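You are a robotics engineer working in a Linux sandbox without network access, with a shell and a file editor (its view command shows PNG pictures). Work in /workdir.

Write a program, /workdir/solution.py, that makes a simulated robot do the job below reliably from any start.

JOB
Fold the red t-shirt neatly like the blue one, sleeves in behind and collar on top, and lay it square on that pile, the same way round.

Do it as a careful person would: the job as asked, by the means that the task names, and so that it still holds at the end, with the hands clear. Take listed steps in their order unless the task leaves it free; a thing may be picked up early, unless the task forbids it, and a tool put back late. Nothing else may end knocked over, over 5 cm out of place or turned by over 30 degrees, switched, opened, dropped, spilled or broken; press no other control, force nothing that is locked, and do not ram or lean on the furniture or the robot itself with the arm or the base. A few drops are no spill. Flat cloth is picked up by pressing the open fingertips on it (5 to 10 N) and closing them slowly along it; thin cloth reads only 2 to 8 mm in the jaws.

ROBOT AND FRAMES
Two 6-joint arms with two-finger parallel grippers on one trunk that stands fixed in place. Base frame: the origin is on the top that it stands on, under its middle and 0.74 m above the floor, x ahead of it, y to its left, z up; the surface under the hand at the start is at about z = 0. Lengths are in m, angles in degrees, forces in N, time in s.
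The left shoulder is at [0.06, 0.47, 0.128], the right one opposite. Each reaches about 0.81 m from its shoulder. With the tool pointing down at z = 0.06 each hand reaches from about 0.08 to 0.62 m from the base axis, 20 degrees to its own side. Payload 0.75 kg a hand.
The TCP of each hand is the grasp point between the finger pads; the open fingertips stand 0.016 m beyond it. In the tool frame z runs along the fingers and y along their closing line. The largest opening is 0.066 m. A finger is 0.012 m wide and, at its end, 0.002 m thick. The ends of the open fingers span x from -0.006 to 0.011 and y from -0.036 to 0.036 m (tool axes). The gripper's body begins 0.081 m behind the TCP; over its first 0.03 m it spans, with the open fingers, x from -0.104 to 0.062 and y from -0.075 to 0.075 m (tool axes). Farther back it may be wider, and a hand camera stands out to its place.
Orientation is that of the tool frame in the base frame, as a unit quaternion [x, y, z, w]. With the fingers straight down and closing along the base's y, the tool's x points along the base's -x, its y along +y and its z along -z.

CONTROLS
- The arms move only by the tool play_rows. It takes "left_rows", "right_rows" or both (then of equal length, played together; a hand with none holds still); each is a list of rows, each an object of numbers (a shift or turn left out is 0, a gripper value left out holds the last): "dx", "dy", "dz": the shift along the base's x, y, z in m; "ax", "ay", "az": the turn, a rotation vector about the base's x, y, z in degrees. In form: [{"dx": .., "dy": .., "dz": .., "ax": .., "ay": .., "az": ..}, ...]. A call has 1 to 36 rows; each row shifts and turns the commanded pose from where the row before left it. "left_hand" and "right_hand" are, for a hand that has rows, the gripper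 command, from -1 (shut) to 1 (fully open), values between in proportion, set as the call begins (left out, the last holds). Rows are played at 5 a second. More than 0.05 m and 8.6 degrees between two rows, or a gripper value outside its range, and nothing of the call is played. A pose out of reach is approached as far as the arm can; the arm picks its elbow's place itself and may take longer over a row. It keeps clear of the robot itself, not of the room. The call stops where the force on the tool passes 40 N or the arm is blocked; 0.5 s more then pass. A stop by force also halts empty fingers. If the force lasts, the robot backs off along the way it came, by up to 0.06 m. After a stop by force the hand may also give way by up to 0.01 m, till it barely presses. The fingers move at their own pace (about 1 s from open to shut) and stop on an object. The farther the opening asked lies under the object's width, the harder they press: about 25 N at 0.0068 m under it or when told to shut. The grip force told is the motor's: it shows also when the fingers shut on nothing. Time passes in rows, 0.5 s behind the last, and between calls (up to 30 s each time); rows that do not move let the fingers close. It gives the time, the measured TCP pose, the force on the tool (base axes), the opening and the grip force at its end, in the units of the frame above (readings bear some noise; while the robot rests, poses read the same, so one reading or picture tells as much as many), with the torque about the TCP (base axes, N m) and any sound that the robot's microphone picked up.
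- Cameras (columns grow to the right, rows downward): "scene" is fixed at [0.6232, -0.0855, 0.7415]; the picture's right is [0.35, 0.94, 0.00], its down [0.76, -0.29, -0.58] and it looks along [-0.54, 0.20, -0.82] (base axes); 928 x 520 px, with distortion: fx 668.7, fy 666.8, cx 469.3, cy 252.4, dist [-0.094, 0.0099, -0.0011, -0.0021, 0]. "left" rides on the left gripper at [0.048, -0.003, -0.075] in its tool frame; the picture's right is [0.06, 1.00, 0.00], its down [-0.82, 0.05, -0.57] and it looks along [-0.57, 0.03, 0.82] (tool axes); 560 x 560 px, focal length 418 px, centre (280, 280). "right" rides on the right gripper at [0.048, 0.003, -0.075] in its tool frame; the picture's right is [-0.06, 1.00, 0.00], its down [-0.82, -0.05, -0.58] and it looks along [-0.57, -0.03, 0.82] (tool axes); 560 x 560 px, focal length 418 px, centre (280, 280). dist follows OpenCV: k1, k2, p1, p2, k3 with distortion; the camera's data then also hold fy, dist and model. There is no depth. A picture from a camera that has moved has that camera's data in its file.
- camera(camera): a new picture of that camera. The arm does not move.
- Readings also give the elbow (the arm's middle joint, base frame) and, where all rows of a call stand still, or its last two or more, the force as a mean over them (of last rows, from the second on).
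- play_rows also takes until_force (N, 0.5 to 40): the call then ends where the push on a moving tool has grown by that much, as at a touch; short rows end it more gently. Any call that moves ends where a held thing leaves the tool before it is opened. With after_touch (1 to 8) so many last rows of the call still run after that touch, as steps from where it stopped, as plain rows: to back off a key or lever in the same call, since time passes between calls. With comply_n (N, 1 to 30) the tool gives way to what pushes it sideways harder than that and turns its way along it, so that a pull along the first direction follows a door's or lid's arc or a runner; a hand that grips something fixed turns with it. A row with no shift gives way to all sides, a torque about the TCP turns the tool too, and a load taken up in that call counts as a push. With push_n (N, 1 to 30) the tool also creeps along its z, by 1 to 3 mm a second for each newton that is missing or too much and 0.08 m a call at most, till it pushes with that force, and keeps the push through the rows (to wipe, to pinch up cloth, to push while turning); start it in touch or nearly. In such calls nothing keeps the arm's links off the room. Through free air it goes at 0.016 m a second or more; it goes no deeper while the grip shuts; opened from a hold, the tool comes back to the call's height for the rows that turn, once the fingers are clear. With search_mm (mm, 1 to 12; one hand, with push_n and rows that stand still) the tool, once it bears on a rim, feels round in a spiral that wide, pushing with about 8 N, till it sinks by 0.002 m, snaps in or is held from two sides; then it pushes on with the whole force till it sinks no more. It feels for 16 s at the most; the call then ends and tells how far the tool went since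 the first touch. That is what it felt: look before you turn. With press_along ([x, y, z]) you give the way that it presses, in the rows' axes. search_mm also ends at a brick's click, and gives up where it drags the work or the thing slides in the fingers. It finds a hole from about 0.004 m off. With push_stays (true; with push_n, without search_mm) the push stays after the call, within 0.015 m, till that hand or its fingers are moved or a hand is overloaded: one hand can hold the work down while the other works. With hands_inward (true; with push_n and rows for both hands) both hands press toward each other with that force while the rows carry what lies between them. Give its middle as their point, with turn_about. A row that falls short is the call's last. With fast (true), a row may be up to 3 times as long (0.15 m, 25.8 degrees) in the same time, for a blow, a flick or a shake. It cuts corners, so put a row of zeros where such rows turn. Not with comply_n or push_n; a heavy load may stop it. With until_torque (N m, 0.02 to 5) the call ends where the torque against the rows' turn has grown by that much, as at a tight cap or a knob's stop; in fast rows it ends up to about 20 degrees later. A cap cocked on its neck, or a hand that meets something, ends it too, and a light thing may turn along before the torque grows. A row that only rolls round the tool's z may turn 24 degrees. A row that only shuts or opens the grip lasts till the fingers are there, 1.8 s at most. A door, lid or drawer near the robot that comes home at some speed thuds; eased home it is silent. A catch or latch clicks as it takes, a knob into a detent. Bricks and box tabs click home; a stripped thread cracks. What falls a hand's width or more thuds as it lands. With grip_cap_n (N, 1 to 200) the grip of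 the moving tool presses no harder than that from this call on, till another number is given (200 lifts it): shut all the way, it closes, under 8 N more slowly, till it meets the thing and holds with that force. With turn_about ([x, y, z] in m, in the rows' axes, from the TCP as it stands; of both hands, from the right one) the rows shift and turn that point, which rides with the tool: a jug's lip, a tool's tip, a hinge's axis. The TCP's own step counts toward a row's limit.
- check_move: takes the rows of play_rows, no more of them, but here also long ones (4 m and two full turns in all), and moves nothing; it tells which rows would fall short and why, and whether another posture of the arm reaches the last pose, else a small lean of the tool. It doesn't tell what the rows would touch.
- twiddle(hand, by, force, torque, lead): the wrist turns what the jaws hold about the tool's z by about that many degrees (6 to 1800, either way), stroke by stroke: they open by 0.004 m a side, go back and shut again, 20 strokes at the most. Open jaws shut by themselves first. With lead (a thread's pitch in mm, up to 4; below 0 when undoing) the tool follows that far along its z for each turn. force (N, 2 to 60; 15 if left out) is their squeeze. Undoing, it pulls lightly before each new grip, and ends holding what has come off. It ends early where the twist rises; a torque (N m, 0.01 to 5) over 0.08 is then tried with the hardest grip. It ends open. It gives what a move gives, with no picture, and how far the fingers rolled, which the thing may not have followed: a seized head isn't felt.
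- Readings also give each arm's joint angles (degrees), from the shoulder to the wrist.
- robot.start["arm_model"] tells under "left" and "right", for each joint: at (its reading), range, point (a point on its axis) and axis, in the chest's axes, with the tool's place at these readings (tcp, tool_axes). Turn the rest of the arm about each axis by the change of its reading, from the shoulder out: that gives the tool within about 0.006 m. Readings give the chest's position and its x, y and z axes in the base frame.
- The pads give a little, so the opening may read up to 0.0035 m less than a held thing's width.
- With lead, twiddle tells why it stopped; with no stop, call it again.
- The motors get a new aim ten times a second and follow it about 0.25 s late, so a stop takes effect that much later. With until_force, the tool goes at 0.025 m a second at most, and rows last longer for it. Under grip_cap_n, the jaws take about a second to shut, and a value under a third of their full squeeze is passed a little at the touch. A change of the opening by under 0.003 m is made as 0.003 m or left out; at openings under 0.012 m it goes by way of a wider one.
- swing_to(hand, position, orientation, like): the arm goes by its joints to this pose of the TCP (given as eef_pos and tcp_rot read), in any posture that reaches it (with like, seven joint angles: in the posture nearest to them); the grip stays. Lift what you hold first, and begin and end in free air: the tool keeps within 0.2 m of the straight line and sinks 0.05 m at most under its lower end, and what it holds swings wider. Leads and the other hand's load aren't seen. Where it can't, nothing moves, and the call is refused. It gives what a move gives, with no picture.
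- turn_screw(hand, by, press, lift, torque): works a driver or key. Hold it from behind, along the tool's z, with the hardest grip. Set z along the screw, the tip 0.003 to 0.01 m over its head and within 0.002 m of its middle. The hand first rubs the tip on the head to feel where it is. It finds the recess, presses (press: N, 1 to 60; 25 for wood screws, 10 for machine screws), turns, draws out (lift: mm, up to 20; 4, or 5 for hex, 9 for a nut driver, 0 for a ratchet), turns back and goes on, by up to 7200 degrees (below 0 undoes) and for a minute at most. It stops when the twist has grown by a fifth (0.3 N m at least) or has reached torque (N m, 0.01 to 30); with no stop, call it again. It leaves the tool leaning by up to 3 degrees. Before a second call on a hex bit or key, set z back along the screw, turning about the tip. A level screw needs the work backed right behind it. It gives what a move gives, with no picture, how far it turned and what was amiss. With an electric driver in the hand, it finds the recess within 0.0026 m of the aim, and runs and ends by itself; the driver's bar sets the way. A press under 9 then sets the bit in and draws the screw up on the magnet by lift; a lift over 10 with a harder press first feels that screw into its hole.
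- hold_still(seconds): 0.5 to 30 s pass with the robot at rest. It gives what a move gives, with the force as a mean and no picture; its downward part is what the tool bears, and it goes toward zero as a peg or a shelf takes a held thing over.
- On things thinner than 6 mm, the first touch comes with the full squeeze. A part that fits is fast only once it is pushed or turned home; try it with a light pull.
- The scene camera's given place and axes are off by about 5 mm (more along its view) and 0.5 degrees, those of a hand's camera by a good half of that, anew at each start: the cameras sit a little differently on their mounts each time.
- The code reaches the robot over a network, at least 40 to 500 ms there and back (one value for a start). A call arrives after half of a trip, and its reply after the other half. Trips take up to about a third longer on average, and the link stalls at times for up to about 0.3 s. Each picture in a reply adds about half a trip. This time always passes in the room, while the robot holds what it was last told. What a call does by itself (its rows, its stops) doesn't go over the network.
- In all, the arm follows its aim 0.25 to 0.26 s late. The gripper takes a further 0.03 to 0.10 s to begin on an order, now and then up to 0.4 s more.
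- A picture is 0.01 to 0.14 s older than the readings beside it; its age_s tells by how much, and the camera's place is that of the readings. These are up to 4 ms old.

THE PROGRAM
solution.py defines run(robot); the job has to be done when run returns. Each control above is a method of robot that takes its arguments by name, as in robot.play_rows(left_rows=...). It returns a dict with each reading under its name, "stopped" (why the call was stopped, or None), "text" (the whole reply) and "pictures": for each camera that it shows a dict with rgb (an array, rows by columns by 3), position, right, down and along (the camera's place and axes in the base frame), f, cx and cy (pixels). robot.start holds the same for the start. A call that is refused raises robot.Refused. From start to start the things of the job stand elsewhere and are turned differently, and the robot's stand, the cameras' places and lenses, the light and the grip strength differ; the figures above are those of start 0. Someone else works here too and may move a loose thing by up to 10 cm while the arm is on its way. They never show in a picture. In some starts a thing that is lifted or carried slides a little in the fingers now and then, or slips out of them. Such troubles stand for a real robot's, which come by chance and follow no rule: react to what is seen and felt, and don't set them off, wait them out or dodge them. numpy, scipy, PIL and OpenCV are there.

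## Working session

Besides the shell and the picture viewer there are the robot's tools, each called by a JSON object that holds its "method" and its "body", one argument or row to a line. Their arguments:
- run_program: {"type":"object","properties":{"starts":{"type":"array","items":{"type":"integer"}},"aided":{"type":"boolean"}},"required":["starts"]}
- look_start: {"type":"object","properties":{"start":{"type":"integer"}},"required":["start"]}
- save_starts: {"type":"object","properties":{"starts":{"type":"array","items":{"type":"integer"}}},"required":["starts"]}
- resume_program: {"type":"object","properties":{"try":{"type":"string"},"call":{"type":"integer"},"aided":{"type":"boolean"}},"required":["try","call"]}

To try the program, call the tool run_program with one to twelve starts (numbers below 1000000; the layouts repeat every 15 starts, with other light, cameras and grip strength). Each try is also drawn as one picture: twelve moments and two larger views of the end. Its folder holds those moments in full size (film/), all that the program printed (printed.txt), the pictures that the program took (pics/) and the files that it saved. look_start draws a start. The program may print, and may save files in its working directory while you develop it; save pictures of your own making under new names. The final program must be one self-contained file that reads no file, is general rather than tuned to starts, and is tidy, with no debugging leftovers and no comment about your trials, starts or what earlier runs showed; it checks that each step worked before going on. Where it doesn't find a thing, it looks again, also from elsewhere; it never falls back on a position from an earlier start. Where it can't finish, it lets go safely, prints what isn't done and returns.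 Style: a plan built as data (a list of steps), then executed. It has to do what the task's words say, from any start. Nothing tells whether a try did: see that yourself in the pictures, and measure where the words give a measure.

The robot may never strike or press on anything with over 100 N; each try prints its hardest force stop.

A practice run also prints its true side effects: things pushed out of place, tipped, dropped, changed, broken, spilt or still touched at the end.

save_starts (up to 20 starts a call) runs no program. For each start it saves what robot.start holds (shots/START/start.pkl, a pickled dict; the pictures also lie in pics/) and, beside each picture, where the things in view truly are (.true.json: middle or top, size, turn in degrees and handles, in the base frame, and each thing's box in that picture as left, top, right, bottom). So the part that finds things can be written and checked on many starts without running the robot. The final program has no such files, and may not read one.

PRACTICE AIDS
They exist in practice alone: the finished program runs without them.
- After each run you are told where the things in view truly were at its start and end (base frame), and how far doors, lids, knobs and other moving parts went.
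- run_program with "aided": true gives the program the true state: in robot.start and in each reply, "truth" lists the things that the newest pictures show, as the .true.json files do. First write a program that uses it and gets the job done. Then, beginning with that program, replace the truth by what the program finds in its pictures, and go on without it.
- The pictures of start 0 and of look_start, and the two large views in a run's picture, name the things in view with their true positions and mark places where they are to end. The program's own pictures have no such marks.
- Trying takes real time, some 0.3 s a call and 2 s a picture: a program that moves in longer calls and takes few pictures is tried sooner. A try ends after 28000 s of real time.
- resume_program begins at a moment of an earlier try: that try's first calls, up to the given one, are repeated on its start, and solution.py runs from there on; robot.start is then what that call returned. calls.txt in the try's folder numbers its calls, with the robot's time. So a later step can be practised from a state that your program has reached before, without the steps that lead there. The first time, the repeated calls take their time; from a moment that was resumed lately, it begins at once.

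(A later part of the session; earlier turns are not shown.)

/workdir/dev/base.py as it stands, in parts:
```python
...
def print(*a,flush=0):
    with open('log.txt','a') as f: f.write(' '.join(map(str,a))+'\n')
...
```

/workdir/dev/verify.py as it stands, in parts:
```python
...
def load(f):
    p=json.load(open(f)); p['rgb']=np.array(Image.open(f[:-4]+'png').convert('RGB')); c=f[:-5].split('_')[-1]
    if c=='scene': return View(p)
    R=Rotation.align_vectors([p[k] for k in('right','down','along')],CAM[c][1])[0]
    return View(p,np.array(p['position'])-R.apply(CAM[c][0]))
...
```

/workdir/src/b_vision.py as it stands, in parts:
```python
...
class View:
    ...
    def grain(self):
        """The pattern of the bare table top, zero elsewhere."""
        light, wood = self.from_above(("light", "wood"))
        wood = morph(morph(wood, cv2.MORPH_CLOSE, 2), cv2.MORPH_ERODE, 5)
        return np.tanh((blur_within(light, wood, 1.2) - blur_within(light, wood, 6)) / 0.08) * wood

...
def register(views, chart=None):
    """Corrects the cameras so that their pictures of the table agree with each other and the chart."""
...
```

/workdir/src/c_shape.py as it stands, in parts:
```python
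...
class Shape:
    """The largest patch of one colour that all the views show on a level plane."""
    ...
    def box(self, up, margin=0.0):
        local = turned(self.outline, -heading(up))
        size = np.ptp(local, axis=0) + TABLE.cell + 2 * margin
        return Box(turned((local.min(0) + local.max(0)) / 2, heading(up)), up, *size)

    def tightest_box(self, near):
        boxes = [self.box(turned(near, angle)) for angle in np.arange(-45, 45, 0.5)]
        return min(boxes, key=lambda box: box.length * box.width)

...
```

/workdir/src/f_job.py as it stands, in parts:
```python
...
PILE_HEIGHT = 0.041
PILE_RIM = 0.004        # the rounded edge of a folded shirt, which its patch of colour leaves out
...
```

View /workdir/pics/m.png

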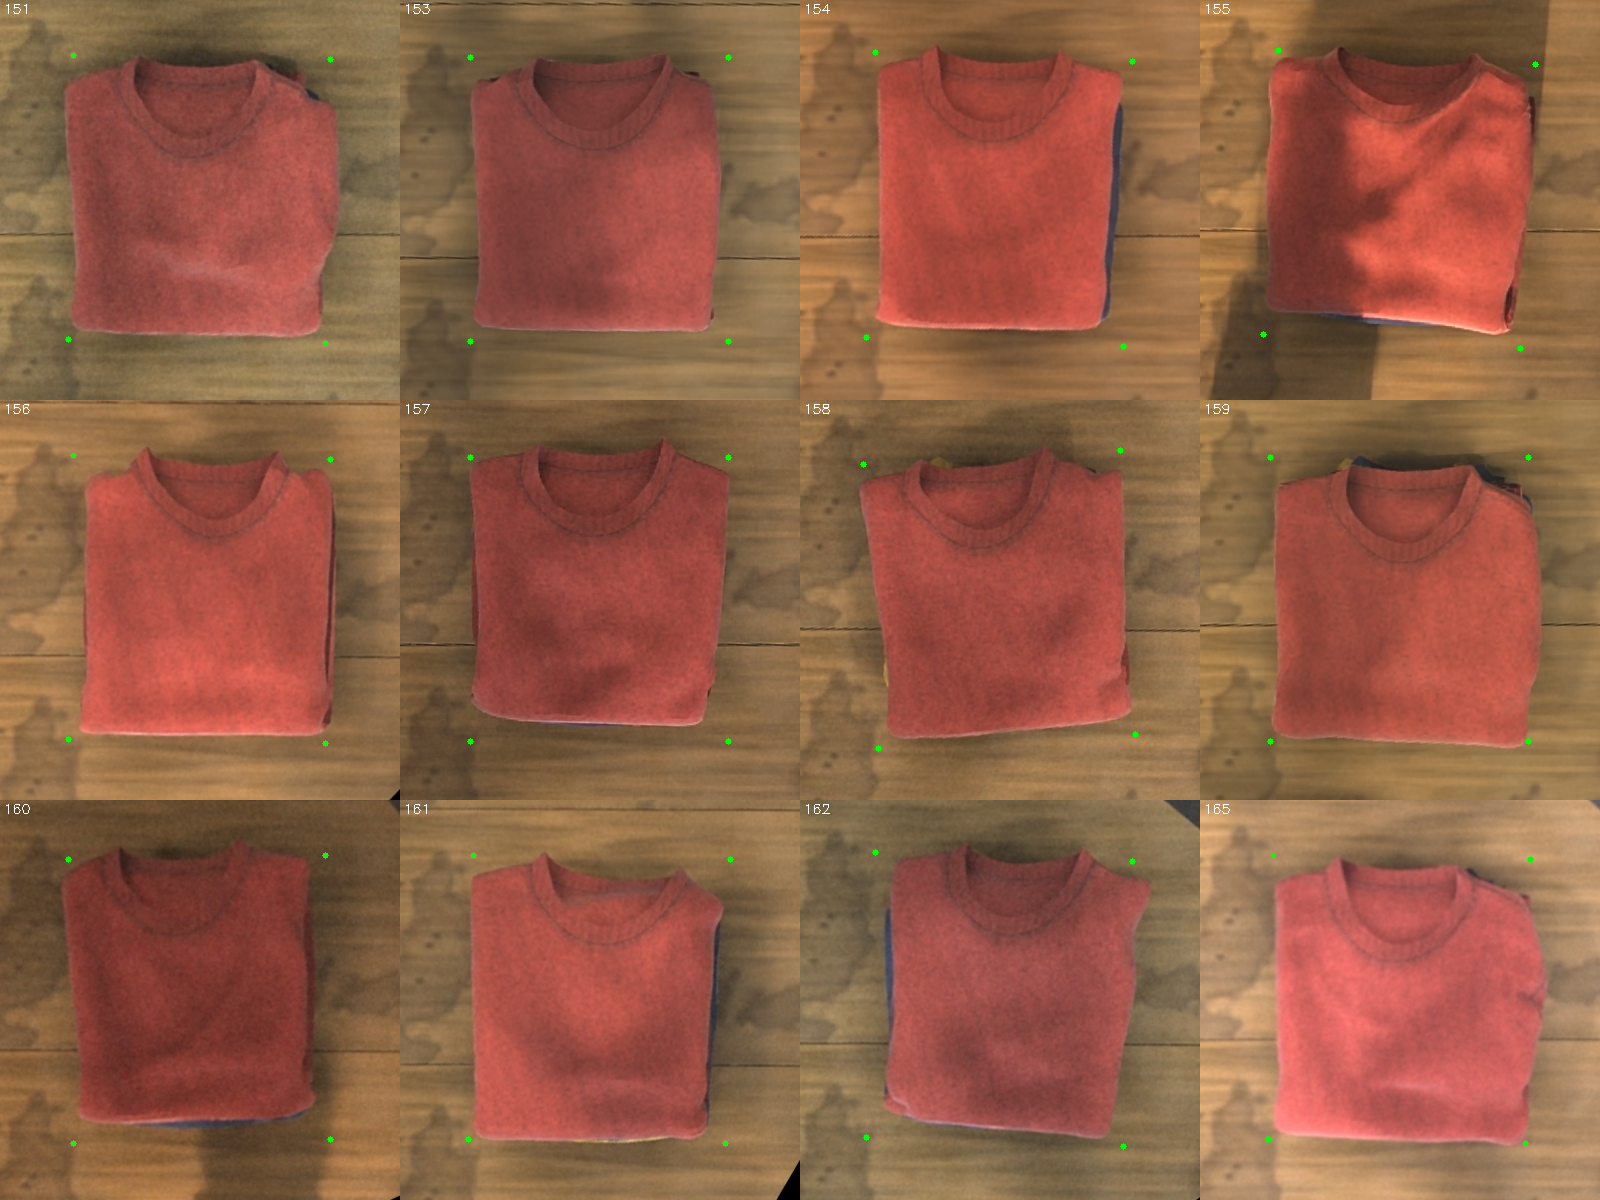

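```bash
cd /workdir/dev; cat hist.py; ls ../runs/032_start155 ../runs/032_start155/film | head -40; ls ../runs/032_start155/pics | grep -c scene.png; ls /workdir; cmp ../solution.py final_v3.py && echo same
```

```text
from verify import *
D=sys.argv[1]; fs=[f for f in sorted(glob.glob(D+'/pics/*.json')) if json.load(open(f))['position'][2]>.4 and '/000_' not in f and 'scene' not in f]
num=lambda f:int(f.split('/')[-1].split('_')[0])
ims=[];lab=[]
for f,g in zip(fs,fs[1:]):
    if 'left' in f and 'right' in g and num(g)==num(f)+1:
        best=None
        G=Grid((.1,-.36),(.65,.19),.55/192)
        W=[load(f),load(g)]; v=max(W,key=lambda v:v.from_above(('red',),G,.008)[0].sum())
        ims.append(v.from_above(('rgb',),G,.008)[0]*1.2); lab.append(str(num(f)))
print(len(ims)); show(ims,10,lab)
../runs/032_start155:
calls.txt
film
film.png
pics
printed.txt
solution.py

../runs/032_start155/film:
00_0s.png
01_23s.png
02_61s.png
03_89s.png
04_137s.png
05_173s.png
06_250s.png
07_314s.png
08_436s.png
09_514s.png
10_669s.png
11_734s.png
4
dev
final_v1.py
final_v2.py
final_v3.py
pics
runs
shots
solution.py
src
src_v1
src_v10
src_v11
src_v12
src_v2
src_v3
src_v4
src_v5
src_v6
src_v7
src_v8
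src_v9
start0cmp: final_v3.py: No such file or directory
```

```bash
cd /workdir; cmp solution.py final_v3.py && echo same; cmp solution.py runs/032_start155/solution.py && echo same_as_run; cd dev; python3 hist.py ../runs/032_start155; cp ../pics/m.png ../pics/h155.png; python3 hist.py ../runs/032_start158; cp ../pics/m.png ../pics/h158.png; python3 hist.py ../runs/032_start162; cp ../pics/m.png ../pics/h162.png; head -5 ../runs/032_start155/calls.txt | cut -c1-250; for d in ../runs/032_start*; do echo $d $(wc -l < $d/calls.txt) $(grep -ci 'left the\|slip\|leaves\|stopp' $d/calls.txt); done
```

```text
same
same_as_run
19
10
10
1 3.2 s play_rows
2 3.5 s camera
3 3.9 s camera
4 4.3 s camera
5 9.6 s play_rows
../runs/032_start151 223 0
../runs/032_start153 242 0
../runs/032_start154 233 0
../runs/032_start155 364 0
../runs/032_start156 206 0
../runs/032_start157 224 0
../runs/032_start158 256 0
../runs/032_start159 205 0
../runs/032_start160 244 0
../runs/032_start161 213 0
../runs/032_start162 255 0
../runs/032_start165 231 0
```

View /workdir/pics/h155.png

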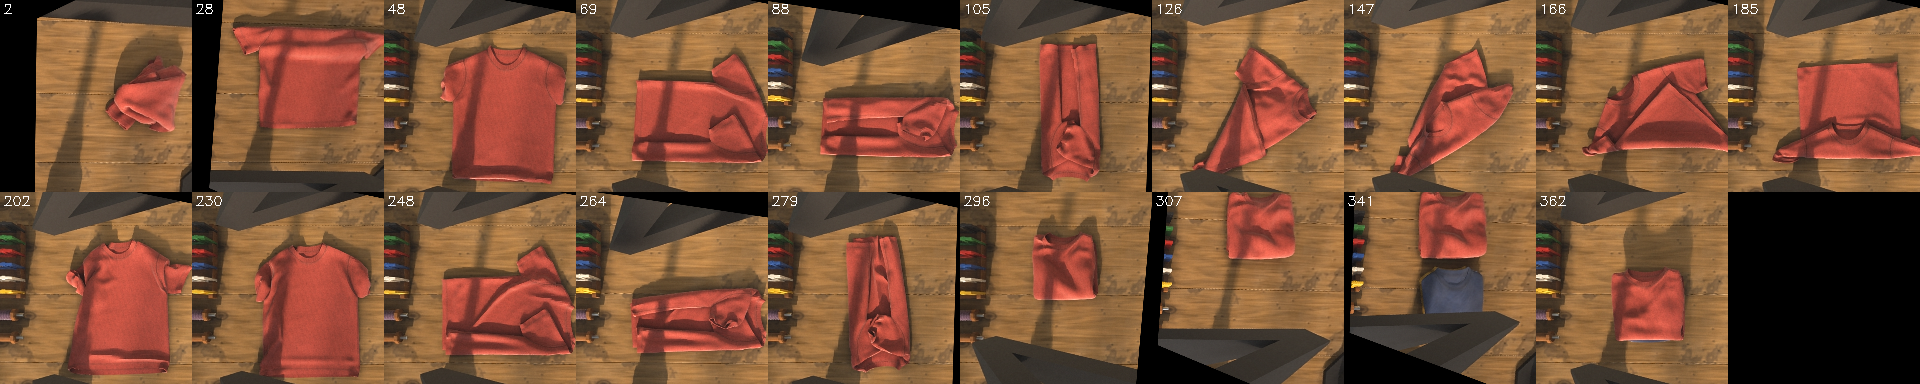

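```bash
cd /workdir; sed -n 85,150p runs/032_start155/calls.txt | tr '\n' ';'; echo; echo; sed -n 275,300p runs/032_start155/calls.txt | tr '\n' ';'; echo; ls runs/032_start155/pics | grep png | awk -F_ '$1>=100 && $1<=130' | tr '\n' ' '; echo; wc -l solution.py; grep -n "^def \|^class \|^PLAN\|    def " solution.py | tail -70
```

```text
85 177.2 s play_rows;86 180.2 s play_rows;87 184.2 s play_rows;88 185.6 s play_rows;89 185.9 s camera;90 187.4 s play_rows;91 188.8 s play_rows;92 190.3 s play_rows;93 191.7 s play_rows;94 197.5 s play_rows;95 202.1 s play_rows;96 206.7 s play_rows;97 208.5 s play_rows;98 209.9 s play_rows;99 213.3 s play_rows;100 213.5 s camera;101 213.9 s camera;102 216.3 s play_rows;103 217.3 s play_rows;104 220.3 s play_rows;105 224.5 s play_rows;106 225.9 s play_rows;107 226.1 s camera;108 227.7 s play_rows;109 229.1 s play_rows;110 230.4 s play_rows;111 231.8 s play_rows;112 237.6 s play_rows;113 242.5 s play_rows;114 247.1 s play_rows;115 249.0 s play_rows;116 250.4 s play_rows;117 254.0 s play_rows;118 254.3 s camera;119 254.8 s camera;120 257.1 s play_rows;121 258.1 s play_rows;122 262.0 s play_rows;123 263.4 s play_rows;124 263.6 s camera;125 264.1 s camera;126 265.7 s play_rows;127 267.1 s play_rows;128 268.5 s play_rows;129 274.2 s play_rows;130 278.7 s play_rows;131 282.2 s play_rows;132 283.6 s play_rows;133 285.0 s play_rows;134 288.8 s play_rows;135 289.1 s camera;136 289.6 s camera;137 291.8 s play_rows;138 292.8 s play_rows;139 297.0 s play_rows;140 298.4 s play_rows;141 298.7 s camera;142 299.2 s camera;143 300.7 s play_rows;144 302.1 s play_rows;145 303.5 s play_rows;146 305.1 s play_rows;147 308.9 s play_rows;148 312.3 s play_rows;149 313.7 s play_rows;150 315.2 s play_rows;

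275 574.7 s play_rows;276 576.8 s play_rows;277 579.0 s play_rows;278 581.2 s play_rows;279 583.4 s play_rows;280 584.8 s play_rows;281 589.0 s play_rows;282 589.2 s camera;283 594.6 s play_rows;284 596.0 s play_rows;285 596.3 s camera;286 599.4 s play_rows;287 600.4 s play_rows;288 602.3 s play_rows;289 604.4 s play_rows;290 606.4 s play_rows;291 608.6 s play_rows;292 610.2 s play_rows;293 611.6 s play_rows;294 615.5 s play_rows;295 615.8 s camera;296 619.6 s play_rows;297 619.9 s camera;298 620.3 s camera;299 626.6 s play_rows;300 628.0 s play_rows;
105_left.png 106_right.png 113_right.png 126_left.png 127_right.png 
1339 solution.py
597:    def row(start, end):
602:    def park(self, hands):
607:    def hover(self, grasps, opening):
612:    def press(self, grasps, push):
622:    def rub(self, route, push):
631:    def pinch(self, grasps, push):
635:    def skim(self, route, z):
647:    def let_go(self, hands, ahead=0 * X, opening=0.02, splay=0.0):
656:class Station(collections.namedtuple("Station", "middle z spin tilt span inward", defaults=(0, 0 * X, None, 10))):
659:    def poses(self, grasps):
669:class Swing(collections.namedtuple("Swing", "goals angle z tilt twist")):
675:    def poses(self, grasps):
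688:def arch(goals, thickness, twist=0):
694:def choose_grasps(spots, legs, inward, closing=None):
713:def between_hands(a, b):
718:def span_of(spots):
722:def spin_to(spots, up):
729:def pushing_route(box, goal, up, run_up):
737:    def stroke(hand):
765:class Eyes:
768:    def __init__(self, arms):
773:    def views_of(self, target, hands):
792:    def find(self, colour, z, places, hands=HANDS):
810:class Job:
813:    def __init__(self, robot):
833:    def look(self, z=0.005):
841:    def look_at_pile(self, guess):
857:    def lane(self, y, right, left):
861:    def hem(self):
874:    def front(self):
883:    def lies_even(self):
890:    def first_fold(self):
902:    def neat(self, box, fill):
908:    def strip(self):
911:    def packet(self, floor=0.0):
918:    def room_made(self):
924:    def pile_in_line(self):
927:    def pile_near(self):
930:    def on_pile(self):
945:    def pile_covered(self):
950:    def pile_home(self):
959:    def inset(self, depth):
963:    def approach(self, shape, poses, opening):
968:    def take(self, grasps, pinch):
984:    def carry(self, grasps, legs, step=0.04):
990:    def slide(self, box, apart, goal, spin, opening, smoothing=0.0):
1012:    def trail(self, hand):
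1026:    def draw_out(self, spot, floor=0.0):
1032:    def free_hands(self):
1041:    def push_pile(self, goals, up):
1059:    def survey(self):
1074:    def room_to_work(self):
1077:    def clear_bench(self):
1090:    def stretch_out(self, spots, span, away=False):
1106:    def spread(self):
1135:    def lay_flat(self):
1155:    def fold_first_side(self):
1181:    def fold_second_side(self):
1195:    def turn_lengthwise(self):
1201:    def spots_at_end(self, box, end, depth, inset):
1210:    def fold_across(self):
1223:    def slide_aside(self):
1229:    def line_up_pile(self):
1239:    def fetch_pile(self):
1242:    def lay_on_pile(self):
1262:    def return_pile(self):
1273:    def inspect(self):
1282:PLAN = [
1303:def attempt(job, step, setbacks):
1323:def run(robot):
```

```bash
cd /workdir/pics; python3 -c "
from PIL import Image
a=Image.open('h158.png');b=Image.open('h162.png')
m=Image.new('RGB',(a.width,a.height+b.height));m.paste(a,(0,0));m.paste(b,(0,a.height));m.save('h2.png')"
```

```text
(no output)
```

View /workdir/pics/h2.png

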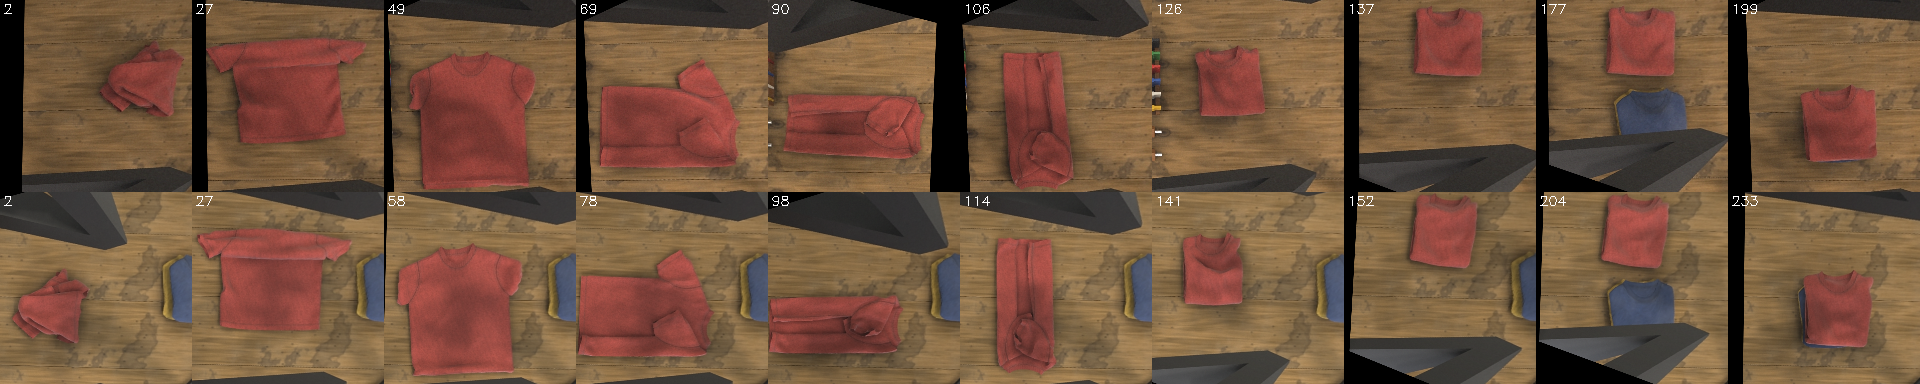

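```bash
cd /workdir; sed -n '900,917p;1195,1222p;1280,1339p' solution.py; ls runs/032_start155/pics | grep png | tr '\n' ' '; python3 -c "
from PIL import Image
D='runs/032_start155/'
fs=[D+'film/05_173s.png',D+'film/06_250s.png',D+'pics/105_left.png',D+'pics/106_right.png',D+'pics/113_right.png',D+'pics/126_left.png']
m=Image.new('RGB',(1856,520+464))
for i,f in enumerate(fs[:2]): m.paste(Image.open(f).convert('RGB').resize((928,520)),(928*i,0))
for i,f in enumerate(fs[2:]): m.paste(Image.open(f).convert('RGB').resize((464,464)),(464*i,520))
m.save('pics/s155.png')"; cat runs/032_start155/pics/105_left.json | head -c 600; echo; cat runs/032_start155/pics/113_right.json | head -c 600
```

```text
        return edge, -outward, np.clip(neck, waist - 0.02, waist + 0.025)

    def neat(self, box, fill):
        """Checks that the folded shirt is as wide as the pile and fills its box."""
        expect(abs(box.width - self.pile.width) < TOLERANCE, "the folded shirt is not as wide as the pile")
        expect(self.shirt.area > fill * box.length * box.width, "the folded shirt is not square")
        return box

    def strip(self):
        return self.neat(self.look(0.01).tightest_box(self.up), 0.8)

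    def packet(self, floor=0.0):
        shirt = self.look(floor + 0.015)
        box = self.neat(shirt.squared_box(self.up), 0.78)
        self.up = box.up
        expect(abs(box.length - self.pile.length) < TOLERANCE, "the folded shirt is not as long as the pile")
        return box

    def turn_lengthwise(self):
        """Turns the strip on the table till its collar points to the robot."""
        box = self.strip()
        self.up, goal = box.up, np.array([0.32, self.lane(0.0, 0.18, 0.23)])
        self.slide(box, box.up * (box.length / 2 - 0.05), goal, wrap(180 - heading(box.up)), WIDE_OPEN)

    def spots_at_end(self, box, end, depth, inset):
        """Two spots so deep inside one end of the folded shirt and so far from its sides."""
        inside = box.middle + end * (box.length / 2 - 0.06)
        left, right = (self.shirt.edge(inside, turned(end, angle), 0.03)[0] for angle in (90, -90))
        half = turned(end, 90) * max(np.linalg.norm(left - right) / 2 - inset, 0.056)
        pair = [(left + right) / 2 + side for side in (half, -half)]
        out = np.mean([(self.shirt.rim_from(spot, end) - spot) @ end for spot in pair]) - self.inset(depth)
        return between_hands(*(spot + end * out for spot in pair))

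    def fold_across(self):
        """Folds the shoulders over on to the hem, which swings a little aside as they are pinched."""
        middle, down, length, _ = box = self.strip()
        spots = self.spots_at_end(box, down, 0.018, 0.032)
        hem = sum(self.spots_at_end(box, -down, 0.032, 0.03).values()) / 2
        goals = {hand: hem + SIDE[hand] * (spots["left"] - spots["right"]) / 2 for hand in HANDS}
        grasps, before = choose_grasps(spots, arch(goals, 0.012), 0, -down), self.arms.view("scene")
        self.take(grasps, Pinch(0.046, -down, 0.0027))
        aside = np.clip(before.drift(self.arms.view("scene"), hem) + 0.004 * self.folded_side, -0.018, 0.018) * Y
        self.carry(grasps, arch({hand: goal + aside for hand, goal in goals.items()}, 0.012, twist=7), step=0.032)
        self.arms.let_go(HANDS, -down, splay=0.2)
        self.up, self.whereabouts = -down, middle - down * length / 4


Step = collections.namedtuple("Step", "goal action check repeats")
PLAN = [
    Step("find the shirt and the pile", Job.survey, Job.room_to_work, 3),
    Step("clear the bench", Job.clear_bench, Job.pile_home, 8),
    Step("spread the shirt", Job.spread, Job.hem, 0),
    Step("lay it flat, front up", Job.lay_flat, Job.lies_even, 4),
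    Step("fold one side and sleeve behind", Job.fold_first_side, Job.first_fold, 0),
    Step("fold the other side and sleeve behind", Job.fold_second_side, Job.strip, 0),
    Step("turn the shirt lengthwise", Job.turn_lengthwise, Job.strip, 0),
    Step("fold it in half, collar on top", Job.fold_across, Job.packet, 0),
    Step("make room for the pile", Job.slide_aside, Job.room_made, 2),
    Step("line the pile up", Job.line_up_pile, Job.pile_in_line, 4),
    Step("slide the pile to where both hands reach it", Job.fetch_pile, Job.pile_near, 5),
    Step("lay the shirt square on the pile", Job.lay_on_pile, Job.on_pile, 0),
    Step("slide the pile back to its place", Job.return_pile, Job.pile_home, 8),
    Step("see that the shirt has stayed square on it", Job.inspect, Job.pile_covered, 0),
]
RESTART, RETURN = 1, len(PLAN) - 2
MOST_MISSES = 6
PATIENCE = 2400  # s of the robot's time after which the job is not begun anew


def attempt(job, step, setbacks):
    """Does a step until its check passes; gives the last setback if it never does."""
    job.misses = 0
    while True:
        acted = False
        try:
            step.action(job)
            acted = True
            step.check(job)
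            return None
        except setbacks as setback:
            with contextlib.suppress(*setbacks):
                job.free_hands()
            job.misses += 1
            harmless = isinstance(setback, Missed) and not acted
            if job.misses > (MOST_MISSES if harmless else step.repeats * acted):
                job.lies = job.lies if acted else "anyhow"
                return setback


def run(robot):
    job, done = Job(robot), 0
    setbacks = (Trouble, robot.Refused)
    while done < len(PLAN):
        setback = attempt(job, PLAN[done], setbacks)
        if setback is None:
            done += 1
        elif RESTART < done < RETURN and job.arms.reading["t"] < PATIENCE:
            done = RESTART
        else:
            if job.home and done < RETURN:
                attempt(job, PLAN[RETURN], setbacks)
            undone = [step for step in PLAN[done:] if job.home or step is not PLAN[RETURN]]
            print(f"Stopped, as {setback}. Not done: " + "; ".join(step.goal for step in undone) + ".")
            break
    with contextlib.suppress(*setbacks):
        job.arms.park(HANDS)
000_left.png 000_right.png 000_scene.png 002_left.png 003_right.png 004_scene.png 008_right.png 012_left.png 013_right.png 028_left.png 029_right.png 033_left.png 034_right.png 048_left.png 049_right.png 053_left.png 054_right.png 069_left.png 070_right.png 074_left.png 075_right.png 088_left.png 089_right.png 093_left.png 094_right.png 105_left.png 106_right.png 113_right.png 126_left.png 127_right.png 134_right.png 147_left.png 148_right.png 153_left.png 155_right.png 166_left.png 167_right.png 173_left.png 174_right.png 185_left.png 186_right.png 189_left.png 190_right.png 202_left.png 203_right.png 208_left.png 209_right.png 230_left.png 231_right.png 234_left.png 235_right.png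 248_left.png 249_right.png 252_left.png 253_right.png 264_left.png 265_right.png 268_left.png 269_right.png 279_left.png 280_right.png 281_scene.png 284_left.png 285_right.png 290_scene.png 296_left.png 297_right.png 300_left.png 301_right.png 307_left.png 308_right.png 311_right.png 314_right.png 325_right.png 328_right.png 339_right.png 341_left.png 342_right.png 345_left.png 346_right.png 362_left.png 363_right.png 367_right.png 377_right.png 382_right.png 395_right.png 408_right.png 410_right.png {"position": [0.2115, 0.1565, 0.5325], "right": [-0.9767, 0.0102, -0.2144], "down": [0.1364, 0.8004, -0.5838], "along": [0.1657, -0.5994, -0.7831], "f": 418.4, "cx": 280.0, "cy": 280.0, "age_s": 0.075}
{"position": [0.4612, -0.2014, 0.1455], "right": [-0.5112, 0.8592, -0.0202], "down": [0.7017, 0.4308, 0.5675], "along": [0.4963, 0.276, -0.8231], "f": 418.4, "cx": 280.0, "cy": 280.0, "age_s": 0.077}
```

View /workdir/pics/s155.png

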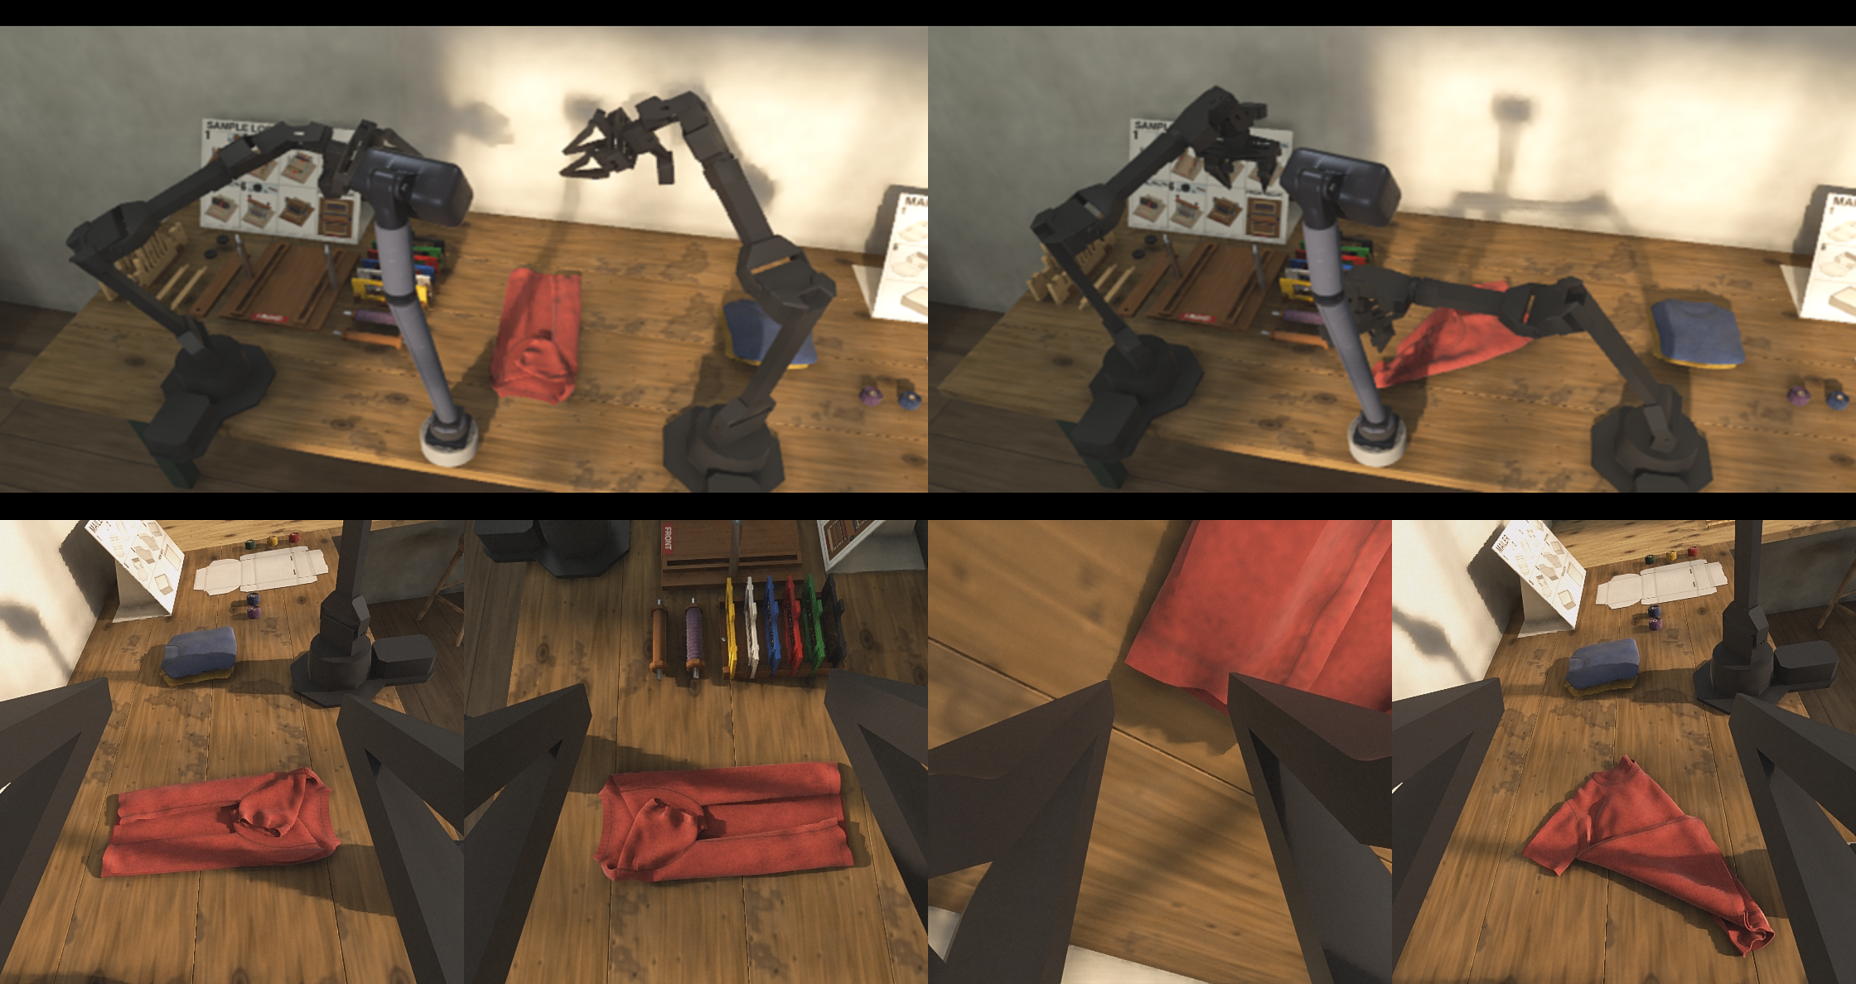

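```bash
cd /workdir; grep -n "^TOLERANCE" solution.py; sed -n '765,856p;963,990p' solution.py; cat dev/verify.py | head -30
```

```text
758:TOLERANCE = 0.025       # for the size and the edges of the folded shirt
class Eyes:
    """Finds patches of colour with the hand cameras, tied together by a chart of the table's grain."""

    def __init__(self, arms):
        self.arms = arms
        self.grain, self.cover = np.zeros((2, *TABLE.shape), np.float32)
        self.squint = collections.defaultdict(lambda: np.zeros(2))  # how far a camera looks beside its aim

    def views_of(self, target, hands):
        arms, charted = self.arms, self.cover.any()
        arms.park([hand for hand in HANDS if hand not in hands])
        poses = {hand: view_pose(hand, target, self.squint[hand, len(hands)], len(hands) == 2) for hand in hands}
        arms.play([arms.raised(hands, 0.15), poses], step=0.07, turn=16, opening=WIDE_OPEN, fast=True)
        cameras = hands if charted else (*hands, "scene")
        views = [arms.view(camera) for camera in cameras]
        chart = self.grain / np.maximum(self.cover, 1) if charted else None
        for camera, view, ties in zip(cameras, views, register(views, chart)):
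            if ties >= 20:
                grain = view.grain() * (self.cover < 4)
                self.grain += grain
                self.cover += grain != 0
                if camera in HANDS:
                    arms.calibration.learn(camera, arms.read(camera), view.fix)
        for hand, view in zip(hands, views):
            self.squint[hand, len(hands)] = np.clip(self.squint[hand, len(hands)] + view.aim() - target, -0.08, 0.08)
        return views[:len(hands)]

    def find(self, colour, z, places, hands=HANDS):
        """Looks at the places in turn, and aims anew until all of the patch has been seen."""
        for target in places:
            views = []
            for _ in range(4):
                if len(hands) == 2:
                    target = np.clip(target, (0.2, -0.3), (0.5, 0.3))
                views += self.views_of(target, hands)
                shape = Shape(views, colour, z)
                if shape.whole or not shape.found:
                    break
                hidden = shape.unseen[np.argmax(np.linalg.norm(shape.unseen - shape.middle, axis=1))]
                target = shape.middle + 0.4 * (hidden - shape.middle)
            if shape.found:
                return shape
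        raise Missed(f"the {colour} shirt is not to be seen")


class Job:
    """What is known about the table, the steps that work on it and the measures that check them."""

    def __init__(self, robot):
        self.arms = Arms(robot)
        self.eyes = Eyes(self.arms)
        self.shirt = None                   # the red shape, until it is touched
        self.bench = np.array([0.34, 0.0])  # the middle of the free part of the table
        self.meeting = None                 # the place there to which the pile is fetched
        self.room = (-0.3, 0.3)             # how far that part goes along y
        self.whereabouts = self.bench       # where the red shirt should be
        self.up = X                         # from its hem to its collar
        self.folded_side = -X               # from its middle to the first side fold
        self.lies = "as found"              # how it was last put down in spreading it
        self.draws = 0                      # how often it has been drawn out by a tip
        self.face_down = False
        self.pile = self.home = None        # the pile's box now, and before it was fetched
        self.pile_top = None                # the shape of the uppermost shirt on it
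        self.seat = None                    # shift and turn of the pile under the red shirt
        self.misses = 0                     # how often the present step has been begun in vain

    # ------------------------------------------------------------ looking and measuring

    def look(self, z=0.005):
        if self.shirt is None:
            self.shirt = self.eyes.find("red", z, [self.whereabouts] + [self.bench + y * Y for y in (0, -0.3, 0.3)])
        elif self.shirt.z != z:
            self.shirt = Shape(self.shirt.views, "red", z)
        self.whereabouts = self.shirt.middle
        return self.shirt

    def look_at_pile(self, guess):
        hand = "left" if guess[1] > 0 else "right"
        places = [guess] + [np.array([0.4, y * SIDE[hand]]) for y in (0.3, 0.6, 0.1)]
        if self.seat:
            self.pile_top = top = self.eyes.find("red", PILE_HEIGHT + 0.015, places, [hand])
            box = top.squared_box(self.pile.up)
            shift, turn = self.seat
            self.pile = self.pile._replace(middle=box.middle + turned(shift, heading(box.up)), up=turned(box.up, turn))
        else:
            self.pile_top = top = self.eyes.find("blue", PILE_HEIGHT - 0.01, places, [hand])
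            expect(top.whole and top.area > 0.02, "the blue shirt is partly hidden", Missed)
            box = top.tightest_box(X)
            ups = [turned(box.up, angle) for angle in (0, 90, 180, 270)]
            up = max(ups, key=lambda up: up @ self.pile.up if self.pile else top.collar(up, box.middle)[1])
            self.pile = top.box(up, PILE_RIM)

    def approach(self, shape, poses, opening):
        self.arms.hover(poses, opening)
        if self.misses < 2:
            expect(not any(shape.has_moved(self.arms.view(hand)) for hand in poses), "something has been moved", Missed)

    def take(self, grasps, pinch):
        """Pinches the shirt; a hand that has caught too little of it pinches again, farther in."""
        arms, shirt, self.shirt = self.arms, self.shirt, None
        grasps = {hand: pose + np.r_[0, 0, 0, 0, 2 * pinch.inward] for hand, pose in grasps.items()}
        self.approach(shirt, grasps, pinch.opening)
        arms.pinch(grasps, pinch.push)
        again = {hand: shifted(pose, 0.007 * pinch.inward)
                 for hand, pose in grasps.items() if not arms.holds(hand, pinch.thickness)}
        if again and pinch.inward.any():
            arms.play([arms.moved(again)], opening=pinch.opening)
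            arms.play([{hand: shifted(pose, up=0.035) for hand, pose in again.items()}])
            arms.pinch(again, pinch.push)
        if not all(map(arms.holds, grasps)):
            arms.let_go(grasps, opening=pinch.opening)
            raise Missed("a pinch caught no cloth")

    def carry(self, grasps, legs, step=0.04):
        """Takes both hands with what they have pinched along the legs' stations."""
        for leg in legs:
            self.arms.play([kept_apart(at.poses(grasps)) for at in leg], step=step, pause=2 if leg[-1].z > 0.2 else 0)
            expect(all(map(self.arms.holds, HANDS)), "the cloth slipped out")

    def slide(self, box, apart, goal, spin, opening, smoothing=0.0):
from lib import *
from PIL import Image
CAM={'left':([.048,-.003,-.075],[[.06,1,0],[-.82,.05,-.57],[-.57,.03,.82]]),'right':([.048,.003,-.075],[[-.06,1,0],[-.82,-.05,-.58],[-.57,-.03,.82]])}
def load(f):
    p=json.load(open(f)); p['rgb']=np.array(Image.open(f[:-4]+'png').convert('RGB')); c=f[:-5].split('_')[-1]
    if c=='scene': return View(p)
    R=Rotation.align_vectors([p[k] for k in('right','down','along')],CAM[c][1])[0]
    return View(p,np.array(p['position'])-R.apply(CAM[c][0]))
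if __name__=='__main__':
  run=int(sys.argv[1]); TRUE=eval(sys.argv[2]); ims=[];lab=[]
  for s,(x,y,yaw) in TRUE.items():
    D=f'/workdir/runs/{run:03d}_start{s}'; fs=[f for f in sorted(glob.glob(D+'/pics/*.json')) if json.load(open(f))['position'][2]>.4 and '/000_' not in f]
    num=lambda f:int(f.split('/')[-1][:3])
    first=[load(f) for f in fs if num(f)<11]; register(first); G=np.array([v.grain() for v in first]); chart=(G.sum(0)/np.maximum(1,(G!=0).sum(0))).astype(np.float32)
    last=[load(f) for f in fs if num(f)>num(fs[-1])-5]; ties=register(last,chart)
    S=Shape(last,'red',.056); P=Box(np.array([x,y]),way(yaw+90),.199,.18); b=S.squared_box(P.up); q=S.box(P.up)
    d=turned(q.middle-P.middle,-heading(P.up)); h=(np.array(q[2:])-P[2:])/2; c,cl=S.collar(b.up,b.middle)
    print(s,'size %3.0fx%3.0f'%(1000*b.length,1000*b.width),'edges(far,near,left,right)',np.round(1000*np.array([h[0]+d[0],h[0]-d[0],h[1]+d[1],h[1]-d[1]])).astype(int),'turn %.1f'%(heading(b.up)-heading(P.up)),'collar %3.0f (%.2f)'%(1000*(c-b.middle)@turned(b.up,90),cl),'out %.0f'%(1000*S.overhang(b)),'fill %.2f'%(S.area/b.length/b.width),ties,flush=True)
    g=Grid(P.middle-.14,P.middle+.14,.28/400); v=max(last,key=lambda v:v.from_above(('clear',),g,.056)[0].sum()); im=np.ascontiguousarray(v.from_above(('rgb',),g,.056)[0]*1.25)
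    for a in (1,-1):
        for e in (1,-1): dot(im,g,P.middle+turned((a*.0995,e*.09),heading(P.up)),r=3)
    ims.append(im); lab.append(str(s))
  show(ims,4,lab)
```

```bash
cd /workdir; python3 - <<'E'
import glob,json
for D in sorted(glob.glob('runs/032_start*')):
    s=''
    for f in sorted(glob.glob(D+'/pics/*.json')):
        n=f.split('/')[-1]
        if n.startswith('000') or 'true' in n: continue
        z=json.load(open(f))['position'][2]
        s+= 's' if 'scene' in n else ((n[4].upper()) if z>.4 else n[4])
    print(D[-3:],s.replace('LR',' | '))
E
```

```text
151  | sRlr | lr | lr | lr | lr | lr | slrs | lr | RrRrR | lr | rRrRRR
153  | sRlr | lr | lr | lr | lr | lr | slrs | lr | RrRrR | lr | rRlRRRR
154  | sRlr | lr | lr | lr | lr | slrs | lr | RrRRrRrR | lr | rRlRRRR
155  | sRlr | lr | lr | lr | lr | r | r | lr | lr | lr | lr | lr | lr | lr | slrs | lr | RrRrR | lr | rRrRRR
156  | sRlr | lr | lr | lr | lr | slrs | lr | RrRrR | lr | rRlRRR
157  | sRlr | lr | lr | lr | lr | slrs | lr | RrRrR | lr | rRlRRRR
158  | sRlr | lr | lr | lr | lr | slrs | lr | RrRrR | lr | rRlRRRRRRR
159  | sRlr | lr | lr | lr | lr | slrs | lr | RrRrR | lr | rRrRRR
160  | sRlr | lr |  | lr | lr | lr | slrs | lr | RrRRrRrR | lr | rRlRRRR
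161  | sRlr | lr | lr | lr | lr | slrs | lr | RrRrL | lr | lLlRRR
162  | sRlr | lr | lr | lr | lr | slrs | lr | RrRRrRrR | lr | rRlRRRR
165  | sRlr | lr | lr | lr | lr | slrs | lr | RrRRrRrR | lr | rRlRRRR
```

```bash
cd /workdir/dev; python3 - <<'E'
from verify import *
D='/workdir/runs/032_start155/pics/'
first=[load(D+f) for f in('002_left.json','003_right.json','004_scene.json')]; register(first)
G=np.array([v.grain() for v in first]); chart=(G.sum(0)/np.maximum(1,(G!=0).sum(0))).astype(np.float32)
p=[load(D+'008_right.json')]; print(register(p,chart))
top=Shape(p,'blue',PILE_HEIGHT-.01); b=top.tightest_box(X); P=top.box(b.up,PILE_RIM); print('pile',P)
for a,c,up in(('088_left.json','089_right.json',-Y),('105_left.json','106_right.json',-X),('279_left.json','280_right.json',-X)):
    v=[load(D+a),load(D+c)]; register(v,chart); S=Shape(v,'red',.01); b=S.tightest_box(up); print(a,'len %.3f width %.3f diff %.3f fill %.2f'%(b.length,b.width,b.width-P.width,S.area/b.length/b.width))
E
for s in 151 153 160; do python3 hist.py ../runs/032_start$s; cp ../pics/m.png ../pics/h$s.png; done
cd ../pics; python3 -c "
from PIL import Image
I=[Image.open(f'h{s}.png') for s in (151,153,160)]
m=Image.new('RGB',(I[0].width,sum(i.height for i in I)));y=0
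for i in I: m.paste(i,(0,y));y+=i.height
m.save('h3.png')"
```

```text
[98]
pile Box(middle=array([ 0.384, -0.583]), up=array([1.   , 0.017]), length=np.float64(0.19734308005765944), width=np.float64(0.17853288979226678))
088_left.json len 0.386 width 0.172 diff -0.007 fill 0.92
105_left.json len 0.390 width 0.171 diff -0.008 fill 0.92
279_left.json len 0.384 width 0.171 diff -0.007 fill 0.90
11
11
10
```

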